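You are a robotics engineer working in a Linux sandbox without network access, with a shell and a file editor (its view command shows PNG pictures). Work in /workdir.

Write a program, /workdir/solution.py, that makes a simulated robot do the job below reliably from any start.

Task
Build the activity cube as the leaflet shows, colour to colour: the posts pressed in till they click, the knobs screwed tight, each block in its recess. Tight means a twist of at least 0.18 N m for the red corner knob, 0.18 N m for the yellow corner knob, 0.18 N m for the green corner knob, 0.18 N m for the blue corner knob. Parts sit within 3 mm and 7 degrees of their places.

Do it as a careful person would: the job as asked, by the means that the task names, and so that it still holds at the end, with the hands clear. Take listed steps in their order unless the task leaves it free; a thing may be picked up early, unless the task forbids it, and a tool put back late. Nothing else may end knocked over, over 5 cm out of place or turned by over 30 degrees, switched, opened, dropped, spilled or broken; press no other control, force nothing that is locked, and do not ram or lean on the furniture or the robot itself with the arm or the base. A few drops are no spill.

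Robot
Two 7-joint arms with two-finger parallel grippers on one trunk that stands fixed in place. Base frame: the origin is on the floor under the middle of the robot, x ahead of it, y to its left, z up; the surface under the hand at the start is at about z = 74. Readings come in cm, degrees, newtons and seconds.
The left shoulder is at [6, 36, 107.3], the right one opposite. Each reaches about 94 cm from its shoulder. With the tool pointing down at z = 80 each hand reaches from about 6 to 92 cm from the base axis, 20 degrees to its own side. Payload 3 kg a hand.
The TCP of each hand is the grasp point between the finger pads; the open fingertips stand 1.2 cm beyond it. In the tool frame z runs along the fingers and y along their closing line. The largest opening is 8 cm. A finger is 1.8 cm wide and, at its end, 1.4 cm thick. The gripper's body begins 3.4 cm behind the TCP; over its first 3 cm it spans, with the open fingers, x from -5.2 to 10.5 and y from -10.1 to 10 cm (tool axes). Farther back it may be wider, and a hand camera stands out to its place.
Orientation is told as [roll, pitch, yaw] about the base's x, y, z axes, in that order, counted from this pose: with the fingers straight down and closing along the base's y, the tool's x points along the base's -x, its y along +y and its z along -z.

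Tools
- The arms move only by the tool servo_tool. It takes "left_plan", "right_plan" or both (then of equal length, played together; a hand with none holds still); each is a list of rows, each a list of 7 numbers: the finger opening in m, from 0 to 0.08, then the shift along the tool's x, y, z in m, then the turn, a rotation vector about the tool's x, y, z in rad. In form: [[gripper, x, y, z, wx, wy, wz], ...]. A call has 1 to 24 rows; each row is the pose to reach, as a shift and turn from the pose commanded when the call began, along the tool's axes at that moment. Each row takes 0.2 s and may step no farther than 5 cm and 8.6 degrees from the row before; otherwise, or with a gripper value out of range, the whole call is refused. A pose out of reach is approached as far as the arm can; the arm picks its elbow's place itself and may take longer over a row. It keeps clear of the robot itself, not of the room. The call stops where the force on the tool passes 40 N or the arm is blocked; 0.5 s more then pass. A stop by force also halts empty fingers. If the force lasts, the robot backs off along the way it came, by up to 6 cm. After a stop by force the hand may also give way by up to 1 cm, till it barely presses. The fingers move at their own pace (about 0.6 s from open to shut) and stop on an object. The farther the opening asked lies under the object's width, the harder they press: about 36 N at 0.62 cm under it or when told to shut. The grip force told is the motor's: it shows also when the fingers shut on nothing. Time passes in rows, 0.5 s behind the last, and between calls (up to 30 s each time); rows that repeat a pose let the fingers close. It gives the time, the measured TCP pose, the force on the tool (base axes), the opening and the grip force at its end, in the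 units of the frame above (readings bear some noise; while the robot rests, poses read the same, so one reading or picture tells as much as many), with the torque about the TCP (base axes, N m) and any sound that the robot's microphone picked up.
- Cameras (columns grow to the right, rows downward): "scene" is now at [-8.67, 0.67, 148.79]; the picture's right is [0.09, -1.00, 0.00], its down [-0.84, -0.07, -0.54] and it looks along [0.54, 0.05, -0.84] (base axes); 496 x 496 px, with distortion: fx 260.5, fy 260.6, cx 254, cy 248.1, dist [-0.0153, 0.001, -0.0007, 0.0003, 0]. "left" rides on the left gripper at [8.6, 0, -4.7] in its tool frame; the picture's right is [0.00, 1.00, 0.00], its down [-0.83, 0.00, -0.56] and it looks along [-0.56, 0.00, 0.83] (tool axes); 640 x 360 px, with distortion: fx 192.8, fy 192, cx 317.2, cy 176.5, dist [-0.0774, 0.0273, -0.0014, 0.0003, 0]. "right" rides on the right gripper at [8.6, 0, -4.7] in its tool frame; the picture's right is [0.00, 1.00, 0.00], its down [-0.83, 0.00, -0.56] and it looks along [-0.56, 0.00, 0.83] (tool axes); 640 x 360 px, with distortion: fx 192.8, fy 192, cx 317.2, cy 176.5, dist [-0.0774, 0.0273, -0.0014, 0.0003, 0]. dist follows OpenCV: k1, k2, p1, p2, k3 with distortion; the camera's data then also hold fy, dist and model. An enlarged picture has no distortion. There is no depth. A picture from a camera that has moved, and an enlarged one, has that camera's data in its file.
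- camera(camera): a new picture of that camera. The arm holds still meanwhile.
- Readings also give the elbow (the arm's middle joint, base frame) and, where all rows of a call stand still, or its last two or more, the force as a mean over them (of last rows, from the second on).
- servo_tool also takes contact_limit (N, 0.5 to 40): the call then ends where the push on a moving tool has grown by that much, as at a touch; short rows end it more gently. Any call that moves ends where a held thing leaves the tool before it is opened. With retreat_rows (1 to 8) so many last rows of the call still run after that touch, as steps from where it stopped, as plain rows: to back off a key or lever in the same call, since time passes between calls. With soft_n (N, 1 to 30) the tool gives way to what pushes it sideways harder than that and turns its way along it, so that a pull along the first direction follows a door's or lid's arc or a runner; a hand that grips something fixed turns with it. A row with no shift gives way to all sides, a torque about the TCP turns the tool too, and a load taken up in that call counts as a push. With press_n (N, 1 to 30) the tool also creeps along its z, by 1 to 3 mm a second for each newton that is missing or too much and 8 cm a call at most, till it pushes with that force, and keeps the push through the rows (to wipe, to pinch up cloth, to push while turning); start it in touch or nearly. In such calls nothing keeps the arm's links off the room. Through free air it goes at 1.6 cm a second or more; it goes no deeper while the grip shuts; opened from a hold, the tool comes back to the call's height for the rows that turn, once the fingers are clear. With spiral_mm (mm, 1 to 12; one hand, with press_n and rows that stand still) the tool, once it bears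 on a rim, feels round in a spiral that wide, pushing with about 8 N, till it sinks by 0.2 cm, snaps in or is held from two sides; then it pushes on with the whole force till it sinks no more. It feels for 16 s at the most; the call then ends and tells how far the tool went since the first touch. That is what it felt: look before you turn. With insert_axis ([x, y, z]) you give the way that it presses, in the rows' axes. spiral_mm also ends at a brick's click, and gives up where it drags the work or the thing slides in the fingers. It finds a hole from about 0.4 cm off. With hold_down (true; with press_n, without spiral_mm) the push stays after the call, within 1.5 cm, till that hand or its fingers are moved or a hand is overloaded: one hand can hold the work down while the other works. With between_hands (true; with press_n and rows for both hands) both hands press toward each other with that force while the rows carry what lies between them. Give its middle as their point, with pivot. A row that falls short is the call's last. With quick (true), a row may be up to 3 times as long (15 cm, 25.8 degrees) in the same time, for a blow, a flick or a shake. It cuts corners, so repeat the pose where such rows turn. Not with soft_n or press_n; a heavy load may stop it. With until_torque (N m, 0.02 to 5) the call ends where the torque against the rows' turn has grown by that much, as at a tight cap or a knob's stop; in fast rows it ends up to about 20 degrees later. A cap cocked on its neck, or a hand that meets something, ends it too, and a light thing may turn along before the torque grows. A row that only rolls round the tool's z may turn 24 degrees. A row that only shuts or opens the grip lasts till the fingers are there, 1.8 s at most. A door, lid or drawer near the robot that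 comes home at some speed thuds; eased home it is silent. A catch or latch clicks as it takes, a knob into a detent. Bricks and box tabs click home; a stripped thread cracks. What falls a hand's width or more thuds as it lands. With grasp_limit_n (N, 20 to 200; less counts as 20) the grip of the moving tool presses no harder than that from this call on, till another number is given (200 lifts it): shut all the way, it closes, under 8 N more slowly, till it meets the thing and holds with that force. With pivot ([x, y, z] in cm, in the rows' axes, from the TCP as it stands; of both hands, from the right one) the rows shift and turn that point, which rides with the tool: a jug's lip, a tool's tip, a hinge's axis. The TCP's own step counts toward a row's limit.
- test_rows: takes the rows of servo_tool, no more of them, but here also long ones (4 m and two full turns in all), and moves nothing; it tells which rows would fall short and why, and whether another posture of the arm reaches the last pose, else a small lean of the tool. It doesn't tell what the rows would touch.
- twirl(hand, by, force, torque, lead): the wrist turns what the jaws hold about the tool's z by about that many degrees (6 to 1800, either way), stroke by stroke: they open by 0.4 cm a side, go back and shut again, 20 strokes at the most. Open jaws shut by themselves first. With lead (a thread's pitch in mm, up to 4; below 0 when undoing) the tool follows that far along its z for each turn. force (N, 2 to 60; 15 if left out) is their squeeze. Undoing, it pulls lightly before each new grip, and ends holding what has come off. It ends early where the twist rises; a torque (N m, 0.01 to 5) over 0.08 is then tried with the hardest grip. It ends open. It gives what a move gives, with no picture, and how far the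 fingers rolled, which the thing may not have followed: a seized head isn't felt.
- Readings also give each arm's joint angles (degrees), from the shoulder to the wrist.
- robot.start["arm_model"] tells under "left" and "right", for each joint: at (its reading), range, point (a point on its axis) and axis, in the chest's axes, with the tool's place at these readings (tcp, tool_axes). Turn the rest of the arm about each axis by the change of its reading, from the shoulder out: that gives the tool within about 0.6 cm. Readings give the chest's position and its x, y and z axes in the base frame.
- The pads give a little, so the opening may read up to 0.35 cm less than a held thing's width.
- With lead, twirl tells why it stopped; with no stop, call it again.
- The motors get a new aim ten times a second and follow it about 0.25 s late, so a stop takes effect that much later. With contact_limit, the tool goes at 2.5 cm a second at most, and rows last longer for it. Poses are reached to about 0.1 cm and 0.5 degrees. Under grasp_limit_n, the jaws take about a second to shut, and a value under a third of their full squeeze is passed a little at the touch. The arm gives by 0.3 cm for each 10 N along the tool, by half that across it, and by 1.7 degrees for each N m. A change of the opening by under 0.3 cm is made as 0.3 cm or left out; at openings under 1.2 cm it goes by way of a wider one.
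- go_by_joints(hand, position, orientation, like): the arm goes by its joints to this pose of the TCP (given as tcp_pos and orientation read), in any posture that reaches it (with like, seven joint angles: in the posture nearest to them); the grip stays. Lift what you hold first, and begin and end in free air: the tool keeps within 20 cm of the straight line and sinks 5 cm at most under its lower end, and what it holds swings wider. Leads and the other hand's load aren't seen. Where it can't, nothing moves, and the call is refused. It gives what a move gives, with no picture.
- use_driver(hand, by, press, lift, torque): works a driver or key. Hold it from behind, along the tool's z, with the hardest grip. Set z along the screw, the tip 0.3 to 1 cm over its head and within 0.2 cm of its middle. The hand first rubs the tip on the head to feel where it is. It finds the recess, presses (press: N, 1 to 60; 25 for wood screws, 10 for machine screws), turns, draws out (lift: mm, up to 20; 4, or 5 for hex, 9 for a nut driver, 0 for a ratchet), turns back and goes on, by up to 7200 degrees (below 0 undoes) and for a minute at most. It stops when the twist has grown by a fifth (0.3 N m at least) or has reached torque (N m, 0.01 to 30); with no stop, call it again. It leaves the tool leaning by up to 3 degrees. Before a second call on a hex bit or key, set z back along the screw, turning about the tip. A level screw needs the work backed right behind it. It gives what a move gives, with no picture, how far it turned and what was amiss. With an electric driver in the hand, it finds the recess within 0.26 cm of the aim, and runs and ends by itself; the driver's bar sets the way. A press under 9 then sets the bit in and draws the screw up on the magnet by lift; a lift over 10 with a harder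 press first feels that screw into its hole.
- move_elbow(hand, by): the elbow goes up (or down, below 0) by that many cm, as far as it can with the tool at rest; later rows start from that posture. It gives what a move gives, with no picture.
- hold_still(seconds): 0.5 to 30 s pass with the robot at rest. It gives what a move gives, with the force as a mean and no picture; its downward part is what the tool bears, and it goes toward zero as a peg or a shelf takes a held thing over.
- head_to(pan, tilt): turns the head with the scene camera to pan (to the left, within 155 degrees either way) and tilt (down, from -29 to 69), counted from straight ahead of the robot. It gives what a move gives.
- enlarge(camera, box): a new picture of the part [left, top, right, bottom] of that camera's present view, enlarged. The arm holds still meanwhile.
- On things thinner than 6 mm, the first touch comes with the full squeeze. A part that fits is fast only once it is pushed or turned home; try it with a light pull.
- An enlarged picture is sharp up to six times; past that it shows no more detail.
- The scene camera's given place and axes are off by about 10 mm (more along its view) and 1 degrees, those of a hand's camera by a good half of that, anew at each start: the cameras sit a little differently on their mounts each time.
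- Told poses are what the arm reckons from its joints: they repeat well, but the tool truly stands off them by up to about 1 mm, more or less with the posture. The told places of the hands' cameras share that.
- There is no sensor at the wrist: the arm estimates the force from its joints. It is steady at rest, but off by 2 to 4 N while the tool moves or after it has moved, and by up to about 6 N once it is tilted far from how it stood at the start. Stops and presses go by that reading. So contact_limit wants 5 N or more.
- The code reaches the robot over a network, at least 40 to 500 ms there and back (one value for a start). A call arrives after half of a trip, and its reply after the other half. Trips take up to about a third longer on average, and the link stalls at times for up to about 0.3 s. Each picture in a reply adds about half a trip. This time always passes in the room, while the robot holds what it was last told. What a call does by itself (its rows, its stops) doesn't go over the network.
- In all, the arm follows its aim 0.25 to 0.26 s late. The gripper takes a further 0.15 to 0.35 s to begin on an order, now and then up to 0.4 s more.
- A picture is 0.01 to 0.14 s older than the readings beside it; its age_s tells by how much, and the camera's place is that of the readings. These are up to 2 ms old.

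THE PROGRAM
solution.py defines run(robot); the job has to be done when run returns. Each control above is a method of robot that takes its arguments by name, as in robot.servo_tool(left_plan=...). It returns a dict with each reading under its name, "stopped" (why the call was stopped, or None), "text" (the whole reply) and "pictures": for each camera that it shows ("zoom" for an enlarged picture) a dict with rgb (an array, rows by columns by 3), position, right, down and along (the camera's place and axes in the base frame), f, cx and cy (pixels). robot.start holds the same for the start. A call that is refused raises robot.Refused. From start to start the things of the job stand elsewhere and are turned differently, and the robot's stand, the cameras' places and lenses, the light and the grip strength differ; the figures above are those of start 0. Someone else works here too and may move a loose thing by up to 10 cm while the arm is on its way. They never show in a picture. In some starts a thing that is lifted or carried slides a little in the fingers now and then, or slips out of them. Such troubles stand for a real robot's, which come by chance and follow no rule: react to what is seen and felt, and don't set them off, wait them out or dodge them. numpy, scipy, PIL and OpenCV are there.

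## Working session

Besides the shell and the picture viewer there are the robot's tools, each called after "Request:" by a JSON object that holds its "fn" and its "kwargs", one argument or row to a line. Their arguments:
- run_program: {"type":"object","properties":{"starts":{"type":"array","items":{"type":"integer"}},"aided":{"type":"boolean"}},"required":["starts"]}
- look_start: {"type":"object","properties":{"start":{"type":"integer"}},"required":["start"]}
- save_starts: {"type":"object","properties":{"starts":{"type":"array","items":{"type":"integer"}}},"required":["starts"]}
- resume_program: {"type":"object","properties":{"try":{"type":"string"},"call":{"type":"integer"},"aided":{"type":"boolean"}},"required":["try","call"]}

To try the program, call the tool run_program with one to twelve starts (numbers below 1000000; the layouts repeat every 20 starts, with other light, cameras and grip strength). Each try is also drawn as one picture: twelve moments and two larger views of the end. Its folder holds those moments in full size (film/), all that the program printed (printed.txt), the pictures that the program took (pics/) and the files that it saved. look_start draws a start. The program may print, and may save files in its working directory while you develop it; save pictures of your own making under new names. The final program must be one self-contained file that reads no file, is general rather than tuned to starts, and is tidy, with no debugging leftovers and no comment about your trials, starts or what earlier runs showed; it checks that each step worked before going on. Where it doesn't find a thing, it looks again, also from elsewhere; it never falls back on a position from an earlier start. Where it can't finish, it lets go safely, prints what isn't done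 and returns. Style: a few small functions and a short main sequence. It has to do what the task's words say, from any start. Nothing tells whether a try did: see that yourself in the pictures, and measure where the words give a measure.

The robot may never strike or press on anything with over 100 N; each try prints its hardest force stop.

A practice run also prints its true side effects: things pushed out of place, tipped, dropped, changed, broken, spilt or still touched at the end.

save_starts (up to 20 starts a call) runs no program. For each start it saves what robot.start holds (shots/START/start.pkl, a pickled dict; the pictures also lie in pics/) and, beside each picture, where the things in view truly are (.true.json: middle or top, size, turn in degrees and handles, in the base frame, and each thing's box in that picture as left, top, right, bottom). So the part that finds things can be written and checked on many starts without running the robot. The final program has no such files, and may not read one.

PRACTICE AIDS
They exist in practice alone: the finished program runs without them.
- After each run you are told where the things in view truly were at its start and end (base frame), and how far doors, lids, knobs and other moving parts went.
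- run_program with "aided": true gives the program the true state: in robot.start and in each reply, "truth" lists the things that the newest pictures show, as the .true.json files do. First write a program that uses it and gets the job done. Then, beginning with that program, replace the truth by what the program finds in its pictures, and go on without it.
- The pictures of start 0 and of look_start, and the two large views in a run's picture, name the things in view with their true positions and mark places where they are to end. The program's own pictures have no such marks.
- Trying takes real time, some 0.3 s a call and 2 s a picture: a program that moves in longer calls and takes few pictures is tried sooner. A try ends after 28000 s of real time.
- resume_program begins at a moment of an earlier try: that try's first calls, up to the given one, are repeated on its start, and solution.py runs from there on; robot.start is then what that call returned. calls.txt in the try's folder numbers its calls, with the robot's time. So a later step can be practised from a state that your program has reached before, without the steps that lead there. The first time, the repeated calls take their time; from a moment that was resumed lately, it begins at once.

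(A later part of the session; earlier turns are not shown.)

```bash
cd /workdir && ls && cat solution.py && wc -l cube.py my/cube_v8c.py
```

```text
__pycache__
arm.py
cal1.py
cal2.py
cube.py
dbg.py
dev.py
drop.py
drop2.py
drop3.py
drop4.py
exp.py
faults.py
hem.py
lg.sh
lg2.sh
lg3.sh
lib0.py
meas.py
mont.py
my
pics
rec.py
runs
sc118.py
sc118b.py
shots
show.py
solution.py
start0
t1.py
t2.py
vis.py
import sys; sys.path.insert(0,'/workdir')
from sc118 import run
  1418 cube.py
  1362 my/cube_v8c.py
  2780 total
```

```bash
cd /workdir && sed -n 1,520p cube.py
```

```text
"""Builds the activity cube: posts, panels, lid, knobs and blocks, in the leaflet's order.

Every part is a few coloured convex bodies. It is found roughly by the head camera, then exactly by laying its
outline on the pictures of the hand that takes it. Lengths are in cm, angles in degrees, poses are 4 x 4.
"""
from contextlib import suppress
from itertools import product

import cv2
import numpy as np
from numpy.linalg import inv, norm
from scipy.ndimage import gaussian_filter1d
from scipy.optimize import least_squares, linprog
from scipy.spatial import ConvexHull
from scipy.spatial.transform import Rotation


class Setback(Exception):
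    """A step did not work; it may be tried again."""


class Slip(Setback):
    """The held part has left the fingers."""


def require(condition, trouble):
    if not condition:
        raise Setback(trouble)


# ---------------------------------------------------------------- poses

def frame(x=0.0, y=0.0, z=0.0, yaw=0.0, pitch=0.0, roll=0.0):
    pose = np.eye(4)
    pose[:3, :3] = Rotation.from_euler("xyz", [roll, pitch, yaw], degrees=True).as_matrix()
    pose[:3, 3] = x, y, z
    return pose


def tool(*place, **named):
    """A tool pose; without turns the fingers point down and close along y."""
    return frame(*place, **named) @ np.diag([-1.0, 1.0, -1.0, 1.0])


def nudge(step):
    """The pose of a shift and a rotation vector."""
    pose = frame(*step[:3])
    pose[:3, :3] = Rotation.from_rotvec(step[3:6], degrees=True).as_matrix()
    return pose


def step_of(pose):
    return np.r_[pose[:3, 3], Rotation.from_matrix(pose[:3, :3]).as_rotvec(degrees=True)]


def carry(pose, points):
    return np.asarray(points, float) @ pose[:3, :3].T + pose[:3, 3]


def yaw_of(pose):
    return np.degrees(np.arctan2(-pose[0, 1], pose[1, 1]))


def wrap(angle, period=360.0):
    return (angle + period / 2) % period - period / 2


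# ---------------------------------------------------------------- shapes: lists of (colour, convex body)

TABLE, TRAY, RIM = 74.0, 74.4, 75.2
CORNERS = {"blue": (1, 1), "green": (1, -1), "yellow": (-1, -1), "red": (-1, 1)}
WOOD = np.array([1.165, 1, 0.815])      # its red, green and blue in a light in which the trays are grey
# For each colour: its hue, how far the hue may stray, and the saturations at which it begins and is full.
COLOURS = {"red": (0, 15, .1, 1), "orange": (25, 11, .35, .9), "wood": (31, 12, 0, .75), "yellow": (47, 10, .15, 1),
           "green": (122, 24, 0, .9), "teal": (186, 17, .1, 1), "blue": (222, 15, .15, 1), "purple": (261, 18, .1, .9),
           "pink": (328, 22, 0, .8)}


def ring(sides, radius, z, turn=0.0, at=(0.0, 0.0)):
    angle = np.radians(turn + np.arange(sides) * 360 / sides)
    return np.c_[at[0] + radius * np.cos(angle), at[1] + radius * np.sin(angle), np.full(sides, z)]


def prism(sides, levels, turn=0.0):
    return np.vstack([ring(sides, radius, z, turn) for z, radius in levels])


def box(xs, ys, zs):
    return np.array([[x, y, z] for x in xs for y in ys for z in zs], float)


def plate(height, spacing, radius):
    """The base or the lid: a wooden slab with a coloured disc near each corner."""
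    slab = np.vstack([ring(16, 1.2, z, at=7.6 * np.array(s)) for s in CORNERS.values() for z in (0, height)])
    return [(c, ring(32, radius, height, at=spacing * np.array(s))) for c, s in CORNERS.items()] + [("wood", slab)]


def moved(shape, pose):
    return [(colour, carry(pose, body)) for colour, body in shape]


def bodies(shape, pose):
    return [carry(pose, body) for _, body in shape]


def flat(body):
    return np.linalg.matrix_rank(body - body[0], 1e-6) < 3


def blocked(eye, points, body):
    """Which points lie in or behind the convex body, seen from the eye."""
    if flat(body):
        return np.zeros(len(points), bool)
    planes = ConvexHull(body).equations
    start = planes[:, :3] @ eye + planes[:, 3] + 0.03
    rate = (points - eye) @ planes[:, :3].T
    cut = -start / np.where(np.abs(rate) < 1e-9, 1e-9, rate)
    return np.where(rate < 0, cut, 0).max(1) < np.where(rate >= 0, cut, 1).min(1).clip(None, 1)


# ---------------------------------------------------------------- seeing

def camera_pose(picture):
    pose = frame(*picture["position"])
    axes = np.array([picture["right"], picture["down"], picture["along"]]).T
    pose[:3, :3] = Rotation.from_matrix(axes).as_matrix()
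    return pose


class View:
    """An enlarged picture, with its camera's pose corrected by `fix` and its colours by `gain`."""

    def __init__(self, picture, fix, gain=1):
        self.rgb = np.float32(picture["rgb"] * gain)
        self.glare = np.clip((np.float32(picture["rgb"].max(2)) - 235) / 20, 0, 1)
        self.told = camera_pose(picture)
        self.pose = self.told @ fix
        self.f, self.centre = picture["f"], np.array([picture["cx"], picture["cy"]]) - 0.5
        self.hsv = cv2.cvtColor(cv2.GaussianBlur(self.rgb, (0, 0), 0.8) / 255, cv2.COLOR_RGB2HSV)
        self.tints = {}

    def project(self, points, pose=None):
        local = carry(inv(self.pose if pose is None else pose), points)
        depth = np.maximum(local[..., 2], 0.5)
        return self.centre + self.f * local[..., :2] / depth[..., None], depth

    def ground(self, pixels, z):
        rays = np.c_[(pixels - self.centre) / self.f, np.ones(len(pixels))] @ self.pose[:3, :3].T
        return self.pose[:3, 3] + rays * ((z - self.pose[2, 3]) / np.minimum(rays[:, 2:], -1e-3))

    def tint(self, colour):
        """How much each pixel is of this colour, 0 to 1."""
        if colour not in self.tints:
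            (hue, saturation, value), (middle, spread, pale, full) = self.hsv.transpose(2, 0, 1), COLOURS[colour]
            if colour == "wood":
                saturation = np.minimum(saturation, 2.1 - 3 * saturation)
            near = np.exp(-0.5 * (wrap(hue - middle) / (spread + 8 * self.glare)) ** 4)
            strong = ((saturation - pale) / (full - pale)).clip(0)
            self.tints[colour] = np.float32(near * strong * (8 * value).clip(0, 1))
        return self.tints[colour]

    def shows(self, pixels, margin=2):
        return np.all((pixels > margin) & (pixels < np.array(self.rgb.shape[1::-1]) - 1 - margin), axis=-1)


def sample(image, pixels):
    pixels = pixels.astype(np.float32)
    return cv2.remap(image, pixels[..., 0], pixels[..., 1], cv2.INTER_LINEAR, borderMode=cv2.BORDER_REPLICATE)


def hull_of(view, points):
    pixels = view.project(points)[0]
    return pixels, cv2.convexHull(pixels.astype(np.float32), returnPoints=False)[:, 0]


def covered(polygon, pixels):
    edges = np.roll(polygon, -1, 0) - polygon
    to = pixels[:, None] - polygon
    return np.all(edges[:, 0] * to[..., 1] - edges[:, 1] * to[..., 0] > 0, axis=1)


def facing(view, shape, pose):
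    """The shape without the flat faces that are seen edge-on or hidden by its own colourless bodies."""
    eye = carry(inv(pose), view.pose[:3, 3])

    def shown(face):
        middle = face.mean(0)
        steep = abs(np.linalg.svd(face - middle)[2][2] @ (eye - middle)) > 0.12 * norm(eye - middle)
        return steep and not any(blocked(eye, middle[None], body)[0] for colour, body in shape if colour is None)

    return [(colour, body) for colour, body in shape if not flat(body) or shown(body)]


def outline(view, shape, pose, hidden):
    """For each body: its colour, points on its visible outline, their outward directions, pixels and weights."""
    shape = facing(view, shape, pose)
    placed = bodies(shape, pose)
    hulls = [hull_of(view, body) for body in placed]
    for k, (colour, body) in enumerate(shape):
        if colour is None:
            continue
        pixels, order = hulls[k]
        points, normals, weights = [], [], []
        for a, b in zip(order, np.roll(order, -1)):
            edge = pixels[b] - pixels[a]
            length = norm(edge) + 1e-9
            count = int(np.clip(length / 4, 1, 60))
            points.append(body[a] + (np.arange(count)[:, None] + 0.5) / count * (body[b] - body[a]))
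            normals.append(np.tile([edge[1] / length, -edge[0] / length], (count, 1)))
            weights += [min(1, 4 / count)] * count
        points, normals, weights = np.vstack(points), np.vstack(normals), np.array(weights)
        at, depth = view.project(carry(pose, points))
        keep = view.shows(at, 5) & (depth > 2)
        for other, (corners, around) in enumerate(hulls):
            if other != k and shape[other][0] == colour:
                keep &= ~covered(corners[around], at + 3 * normals) & ~covered(corners[around], at + 0.4 * normals)
        for other in [b for b, (tone, _) in zip(placed, shape) if tone != colour] + list(hidden):
            if keep.any():
                keep[keep] = ~blocked(view.pose[:3, 3], carry(pose, points[keep]), other)
        if keep.any():
            yield colour, points[keep], normals[keep], at[keep], weights[keep]


def trace(view, shape, pose, reach, hidden=()):
    """Where the picture shows the outline, within `reach` cm: rows of model point, normal, pixel, found, weight."""
    marks = [np.zeros((0, 9))]
    for colour, points, normals, at, weights in outline(view, shape, pose, hidden):
        span = int(np.clip(reach * view.f / view.project(carry(pose, points))[1].mean(), 3, 80))
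        steps = np.arange(-span - 4, span + 5)
        tint = sample(view.tint(colour), at[:, None] + steps[:, None] * normals[:, None])
        drop = -gaussian_filter1d(tint, 1.0, axis=1, order=1)[:, 4:-4]
        best = (drop * np.exp(-0.5 * (steps[4:-4] / span) ** 2)).argmax(1)
        rows = np.arange(len(best))
        inner, outer = tint[rows, best + 1], tint[rows, best + 7]
        found = (inner - outer > 0.12) & (outer < 0.65 * inner)
        at = at + (best - span)[:, None] * normals
        for _ in range(3):
            strip = sample(view.rgb, at[:, None] + np.arange(-3, 4.1, 0.5)[:, None] * normals[:, None])
            inside, outside = strip[:, :2].mean(1), strip[:, -3:].mean(1) + 1
            own = inside - outside * ((inside * outside).sum(1) / (outside ** 2).sum(1))[:, None]
            share = np.einsum("nkc,nc->nk", strip[:, 1:12], own) / ((own ** 2).sum(1)[:, None] + 1)
            at = at + (0.5 * np.clip(share, 0, 1).sum(1) - 2.75)[:, None] * normals
        marks.append(np.c_[points, normals, at, found, weights])
    return np.vstack(marks)


def misfit(view, marks, pose, camera=None):
    """How far each mark lies off the model's outline, in cm."""
    pixels, depth = view.project(carry(pose, marks[:, :3]), camera)
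    return ((pixels - marks[:, 5:7]) * marks[:, 3:5]).sum(1) * depth / view.f


def adjust(errors, weights, slack, scale):
    """Robust least squares; `slack` is how far each unknown may be expected to go, 0 for not at all."""
    slack = np.asarray(slack, float)
    free = slack > 0

    def spread(x):
        full = np.zeros(len(slack))
        full[free] = x * slack[free]
        return full

    def cost(x):
        e = errors(spread(x)) / scale
        return np.r_[np.sign(e) * np.sqrt(np.log1p(e * e) * weights * min(1, 60 / weights.sum())), x]

    return spread(least_squares(cost, np.zeros(free.sum()), max_nfev=30).x)


STANDING, LEANING, TOPPLED = (1, 1, 0, 0, 0, 20), (1, 1, 0, 0, 3, 20), (1, 1, 1, 10, 10, 10)


def fit(view, shape, guess, slack=STANDING, hidden=(), reach=0.6):
    """The pose that lays the shape's outline on the view, or on a list of them, and the share of it that agrees."""
    pose, views = guess, view if isinstance(view, list) else [view]

    def errors(step):
        return np.concatenate([misfit(v, marks, guess @ nudge(step)) for v, marks in zip(views, good)]) + step[6]

    for span in (reach, reach / 2, 0.15, 0.1):
        traced = [trace(v, shape, pose, span, hidden) for v in views]
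        good = [marks[marks[:, 7] > 0] for marks in traced]
        weights = np.vstack(good)[:, 8]
        if len(weights) < 12:
            return guess, 0.0
        step = adjust(errors, weights, (*slack, 0.02), span / 4)
        pose = guess @ nudge(step)
    close = 0.03 + views[0].project(pose[:3, 3])[1] / views[0].f
    return pose, float(weights[np.abs(errors(step)) < close].sum() / np.vstack(traced)[:, 8].sum())


def search(view, shape, guess, radius, turn):
    """Rough poses within `radius` and `turn` of the guess, with their scores, by correlation in a top view."""
    points = np.vstack(bodies([b for b in shape if b[0]], guess))
    colours = {colour for colour, _ in shape} - {None, "wood"}
    extent = norm(points[:, :2] - guess[:2, 3], axis=1).max()
    cell, z = (0.2 if extent * radius < 50 else 0.4), points[:, 2].mean()
    count = int(turn / min(15, 50 / extent))
    poses = [frame(*guess[:3, 3], yaw) @ frame(*-guess[:3, 3]) @ guess
             for yaw in np.linspace(-turn, turn, 2 * count + 1)]
    shadows = [[(colour, view.ground(view.project(carry(pose, body))[0], z)[:, :2] - guess[:2, 3])
                for colour, body in facing(view, shape, pose) if colour in colours] for pose in poses]
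    half = int(min(25, max([1] + [np.abs(corners).max() for shadow in shadows for _, corners in shadow])) / cell) + 6
    span = int(radius / cell)
    line = np.arange(-half - span, half + span + 1) * cell
    grid = np.stack([*np.meshgrid(line + guess[0, 3], line + guess[1, 3]), np.full((len(line),) * 2, z)], -1)
    pixels = view.project(grid)[0]
    tops = {c: np.float32(np.minimum(sample(view.tint(c), pixels), 0.6) * view.shows(pixels)) for c in colours}
    scores, areas = np.zeros((len(poses), 2 * span + 1, 2 * span + 1), np.float32), np.ones(len(poses))
    for k, shadow in enumerate(shadows):
        for colour in dict(shadow):
            mask = np.zeros((2 * half + 1,) * 2, np.uint8)
            for tone, corners in shadow:
                if tone == colour:
                    cv2.fillConvexPoly(mask, cv2.convexHull(np.int32((corners / cell + half) * 8)), 1, shift=3)
            rim = cv2.dilate(mask, np.ones((3, 3)), iterations=round(0.8 / cell)) - mask
            template = np.float32(mask / max(1, mask.sum()) - rim / max(1, rim.sum()))
            scores[k] += cv2.matchTemplate(tops[colour], template, cv2.TM_CCORR) / len(tops)
            areas[k] += mask.sum()
    scores *= (areas / areas.max())[:, None, None] ** 0.75
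    best = scores.max(0)
    for _ in range(3):
        row, column = np.unravel_index(best.argmax(), best.shape)
        shift = frame((column - span) * cell, (row - span) * cell)
        yield shift @ poses[scores[:, row, column].argmax()], best[row, column]
        cv2.circle(best, (int(column), int(row)), int(2 / cell), -1.0, -1)


def seek(view, shape, guess, radius, turn, slack=STANDING, hidden=()):
    """Search, then fit: the pose and the share of its outline that agrees."""
    best = guess, 0.0
    for rough, _ in search(view, shape, guess, radius, turn):
        for yaw, reach in ((0, 0.6), (0, 1.4), (-0.6 * turn, 0.6), (0.6 * turn, 0.6)):
            if best[1] < 0.8:
                best = max(best, fit(view, shape, rough @ frame(yaw=yaw), slack, hidden, reach), key=lambda f: f[1])
    return best


def likeliest(cameras, shape, period, z, possible):
    """The best pose of the shape anywhere on the table, from one camera for each half of it; or None."""
    found = []
    for camera, side in zip(cameras, (1, -1)):
        view = camera.look([(None, box((26, 84), (0, 52 * side), (TABLE, TABLE + 10)))], frame(), 4)
        for x, y, _ in box((41, 69), (13 * side, 39 * side), (0,)):
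            found += [(score, pose, camera) for pose, score in search(view, shape, frame(x, y, z), 15, period / 2)
                      if score > 0.04 and possible(view, pose)]
    best = 0.0, None
    for score, rough, camera in sorted(found, key=lambda f: -f[0])[:6]:
        if score > best[0]:
            view = camera.look(shape, rough, 4)
            rough, score = next(search(view, shape, rough, 2, min(15, period / 2)))
            pose, share = fit(view, shape, rough)
            if score > 0.06 and possible(view, pose) and score * share > best[0]:
                best = score * share, pose
    return best[1]


def patches(view, colour, known):
    """The outlines of the patches of this colour that are no known body of a like colour."""
    mask = np.uint8(view.tint(colour) > 0.22)
    for tone, body in known:
        if tone not in (None, "wood") and abs(wrap(COLOURS[tone][0] - COLOURS[colour][0])) < 35:
            pixels, order = hull_of(view, (body[:, None] + box(*[(-0.3, 0.3)] * 3)).reshape(-1, 3))
            cv2.fillConvexPoly(mask, np.int32(pixels[order]), 0)
    mask = cv2.morphologyEx(mask, cv2.MORPH_OPEN, np.ones((5, 5)))
    return [points[:, 0] for points in cv2.findContours(mask, cv2.RETR_EXTERNAL, cv2.CHAIN_APPROX_NONE)[0]]


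def tumbled(sightings, points, spot):
    """Rough poses, turned any way, in which these points cover the patch of each view; the best first."""
    around, middle = ring(16, 1, 0)[:, :2].T, frame(*points.mean(0))
    extents = [(view, (patch @ around).max(0)) for view, patch in sightings]
    points = carry(inv(middle), points)

    def errors(step):
        placed = carry(nudge(step), points)
        over = np.concatenate([((v.project(placed)[0] @ around).max(0) - seen) * 20 / v.f for v, seen in extents])
        return np.r_[np.where(over > 0, 0.3 * np.tanh(over), over), min(0, placed[:, 2].min() - TABLE)]

    tries = [least_squares(errors, [*spot, *turn], x_scale=[1] * 3 + [20] * 3, loss="soft_l1", f_scale=0.2, max_nfev=30)
             for turn in Rotation.random(32, 0).as_rotvec(degrees=True)]
    distinct = {round(found.cost, 2): found.x for found in tries}
    return [nudge(distinct[cost]) @ inv(middle) for cost in sorted(distinct)]


def bare_spot(view, near):
    """The place close to this one where the view shows the most plain table all round."""
    line = np.arange(-18, 18.1, 0.25)
    grid = np.stack([*np.meshgrid(line + near[0], line + near[1]), np.full((len(line),) * 2, TABLE)], -1)
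    pixels, away = view.project(grid)[0], norm(grid[..., :2] - near[:2], axis=2)
    top = np.log(cv2.GaussianBlur(sample(view.rgb, pixels), (0, 0), 1.5) + 10)
    top -= 0.8 * top.mean(2, keepdims=True)
    plain = view.shows(pixels) & (norm(top - np.median(top[away < 7], axis=0), axis=2) < 0.1)
    room = cv2.distanceTransform(np.pad(np.uint8(plain), 1), cv2.DIST_L2, 5)[1:-1, 1:-1] / 4
    return grid.reshape(-1, 3)[(np.minimum(room, 9) - 0.2 * away).argmax()]


def lift_between(sightings):
    """How much higher than assumed a thing stands, from its poses in two views."""
    (first, one), (second, other) = [(pose[:3, 3], pose[:3, 3] + (0, 0, 1.2) - view.pose[:3, 3])
                                     for view, pose in sightings]
    parallax = one[:2] / one[2] - other[:2] / other[2]
    return parallax @ (second - first)[:2] / (parallax @ parallax)


# ---------------------------------------------------------------- the robot

SHOULDER = np.array([6, 36, 107.3])     # the left one
WRIST_BACK, WRIST_IN = 20.7, 8.8        # from the TCP to the wrist joint: along the fingers, and toward the shoulder
WRIST_FREE = -130, 40                   # angles of the last joint that leave it room both ways
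FOLDED = 21.9                           # the wrist comes no nearer to the shoulder
REACH = 77.5                            # from a shoulder, with the fingers down and some room to spare
CLEAR = 90.0                            # over the top of everything but the leaflet
HIGH = 103.0                            # where the hand may turn any way with a part in it
JAWS = box((-.9, 0, .9), np.linspace(-1, 1, 15), (1.2, 0, -1.2, -2.4))     # y: in halves of their outer width
WRIST = np.vstack([box(np.linspace(-3.2, 3.2, 5), np.linspace(-10.1, 10.1, 15), (-3.4, -6.5, -9.5)),
                   box(np.linspace(-5.2, 10.5, 11), range(-4, 5, 2), (-3.4, -6.5, -9.5)),
                   prism(16, [(-z, 5.5) for z in range(12, 28, 2)])])


class Eye:
    """What carries a camera. `told` is where the robot says that the camera is."""

    def __init__(self, robot, camera, lens):
        self.robot, self.camera, self.lens = robot, camera, lens
        self.fix, self.gain = np.eye(4), np.array([1, 1, 1.12])

    def look(self, shape, pose, margin=1.0):
        """An enlarged picture of the shape, with a margin round it."""
        local, lens = carry(inv(self.told @ self.fix), np.vstack(bodies(shape, pose))), self.lens
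        rays = np.vstack([(local[:, :2] + d) / np.maximum(local[:, 2:], 2) for d in (-margin, margin)]).clip(-1.8, 1.8)
        square = (rays ** 2).sum(1, keepdims=True).clip(0, 2)
        bent = rays * (1 + lens["dist"][0] * square + lens["dist"][1] * square ** 2)
        size = np.array(lens["rgb"].shape[1::-1])
        pixels = (bent * lens["f"] + [lens["cx"], lens["cy"]]).clip(0, size)
        half = size * np.clip((np.ptp(pixels, axis=0) / size).max(), 1 / 6, 0.9) / 2
        middle = np.clip((pixels.min(0) + pixels.max(0)) / 2, half, size - half)
        window = np.r_[middle - half, middle + half].round().astype(int).tolist()
        return View(self.robot.enlarge(camera=self.camera, box=window)["pictures"]["zoom"], self.fix, self.gain)

    def balance(self, view, base):
        """Sets the colours right by the bare wood of the base."""
        spots = view.project(carry(base, box(range(-2, 3), (-6, -2, 0, 2, 6), (2,))))[0]
        wood = np.median(sample(view.rgb, spots[None])[0], axis=0) / self.gain + 1
        self.gain = np.clip(WOOD * wood[1] / wood, (0.88, 1, 1.03), (1.07, 1, 1.25))


class Head(Eye):
    """The scene camera, which overlooks the table."""

    def __init__(self, robot):
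        robot.head_to(pan=0, tilt=50)
        super().__init__(robot, "scene", robot.camera(camera="scene")["pictures"]["scene"])
        self.told = camera_pose(self.lens)

    def agree(self, seen, true):
        """Corrects the camera's pose by one thing whose pose is known better."""
        self.fix = inv(self.told) @ true @ inv(seen) @ self.told @ self.fix


class Arm(Eye):
    """One arm with its gripper and camera."""

    def __init__(self, robot, side):
        super().__init__(robot, side, robot.start["pictures"][side])
        self.side, self.sign, self.reply = side, 1 if side == "left" else -1, robot.start
        self.easy_yaw, self.mount = -50 * self.sign, inv(self.pose) @ camera_pose(self.lens)
        self.opening, self.holding, self.parked, self.clicked = 8.0, None, False, False

    @property
    def told(self):
        return self.pose @ self.mount

    @property
    def pose(self):
        return tool(*self.reply[self.side + "_tcp_pos"], *self.reply[self.side + "_orientation"][::-1])

    @property
    def width(self):
        return self.reply[self.side + "_width"]

    def call(self, name, **arguments):
        try:
            self.reply, self.parked = getattr(self.robot, name)(**arguments), False
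        except self.robot.Refused as refusal:
            raise Setback(f"the robot refused a move: {refusal}") from None
        self.clicked |= "snap" in self.reply["text"]
        stopped = self.reply["stopped"] or ""
        if self.holding and ("left the tool" in stopped or self.width < self.holding - 0.45):
            self.holding = None
            raise Slip("it slipped out of the fingers")
        return stopped

    def rows(self, steps):
        return np.array([[self.opening / 100, *(s[:3] / 100), *np.radians(s[3:])] for s in steps]).tolist()

    def play(self, steps, **options):
        return self.call("servo_tool", **{self.side + "_plan": self.rows(steps)}, **options)

    def leaned(self, pose):
        """The pose, leaned outward about the TCP where the arm could not fold tightly enough for it."""
        offset = pose[:3, 3] - SHOULDER * (1, self.sign, 1)
        hinge = np.array([-offset[1], offset[0], 0]) / norm(offset[:2])
        for lean in np.arange(0, 25, 0.5):
            turn = Rotation.from_rotvec(lean * hinge, degrees=True)
            along = turn.apply(pose[:3, 2])
            if norm(offset - WRIST_BACK * along + WRIST_IN * np.cross(hinge, along)) > FOLDED:
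                break
        return nudge([*pose[:3, 3], *lean * hinge]) @ frame(*-pose[:3, 3]) @ pose

    def go(self, target, stride=4.0, rest=2, **options):
        """Straight to the pose. Only a move with a contact limit may end early; then it tells so."""
        target = self.leaned(target)
        for _ in range(8):
            step = step_of(inv(self.pose) @ target)
            count = int(max(1, np.ceil(norm(step[:3]) / stride), np.ceil(norm(step[3:]) / 8)))
            stopped = self.play([step * min(1, (k + 1) / count) for k in range(count + rest)][:24], **options)
            require(not stopped or "contact_limit" in options, "the arm was stopped on its way: " + stopped)
            if stopped or count + rest <= 24:
                break
```

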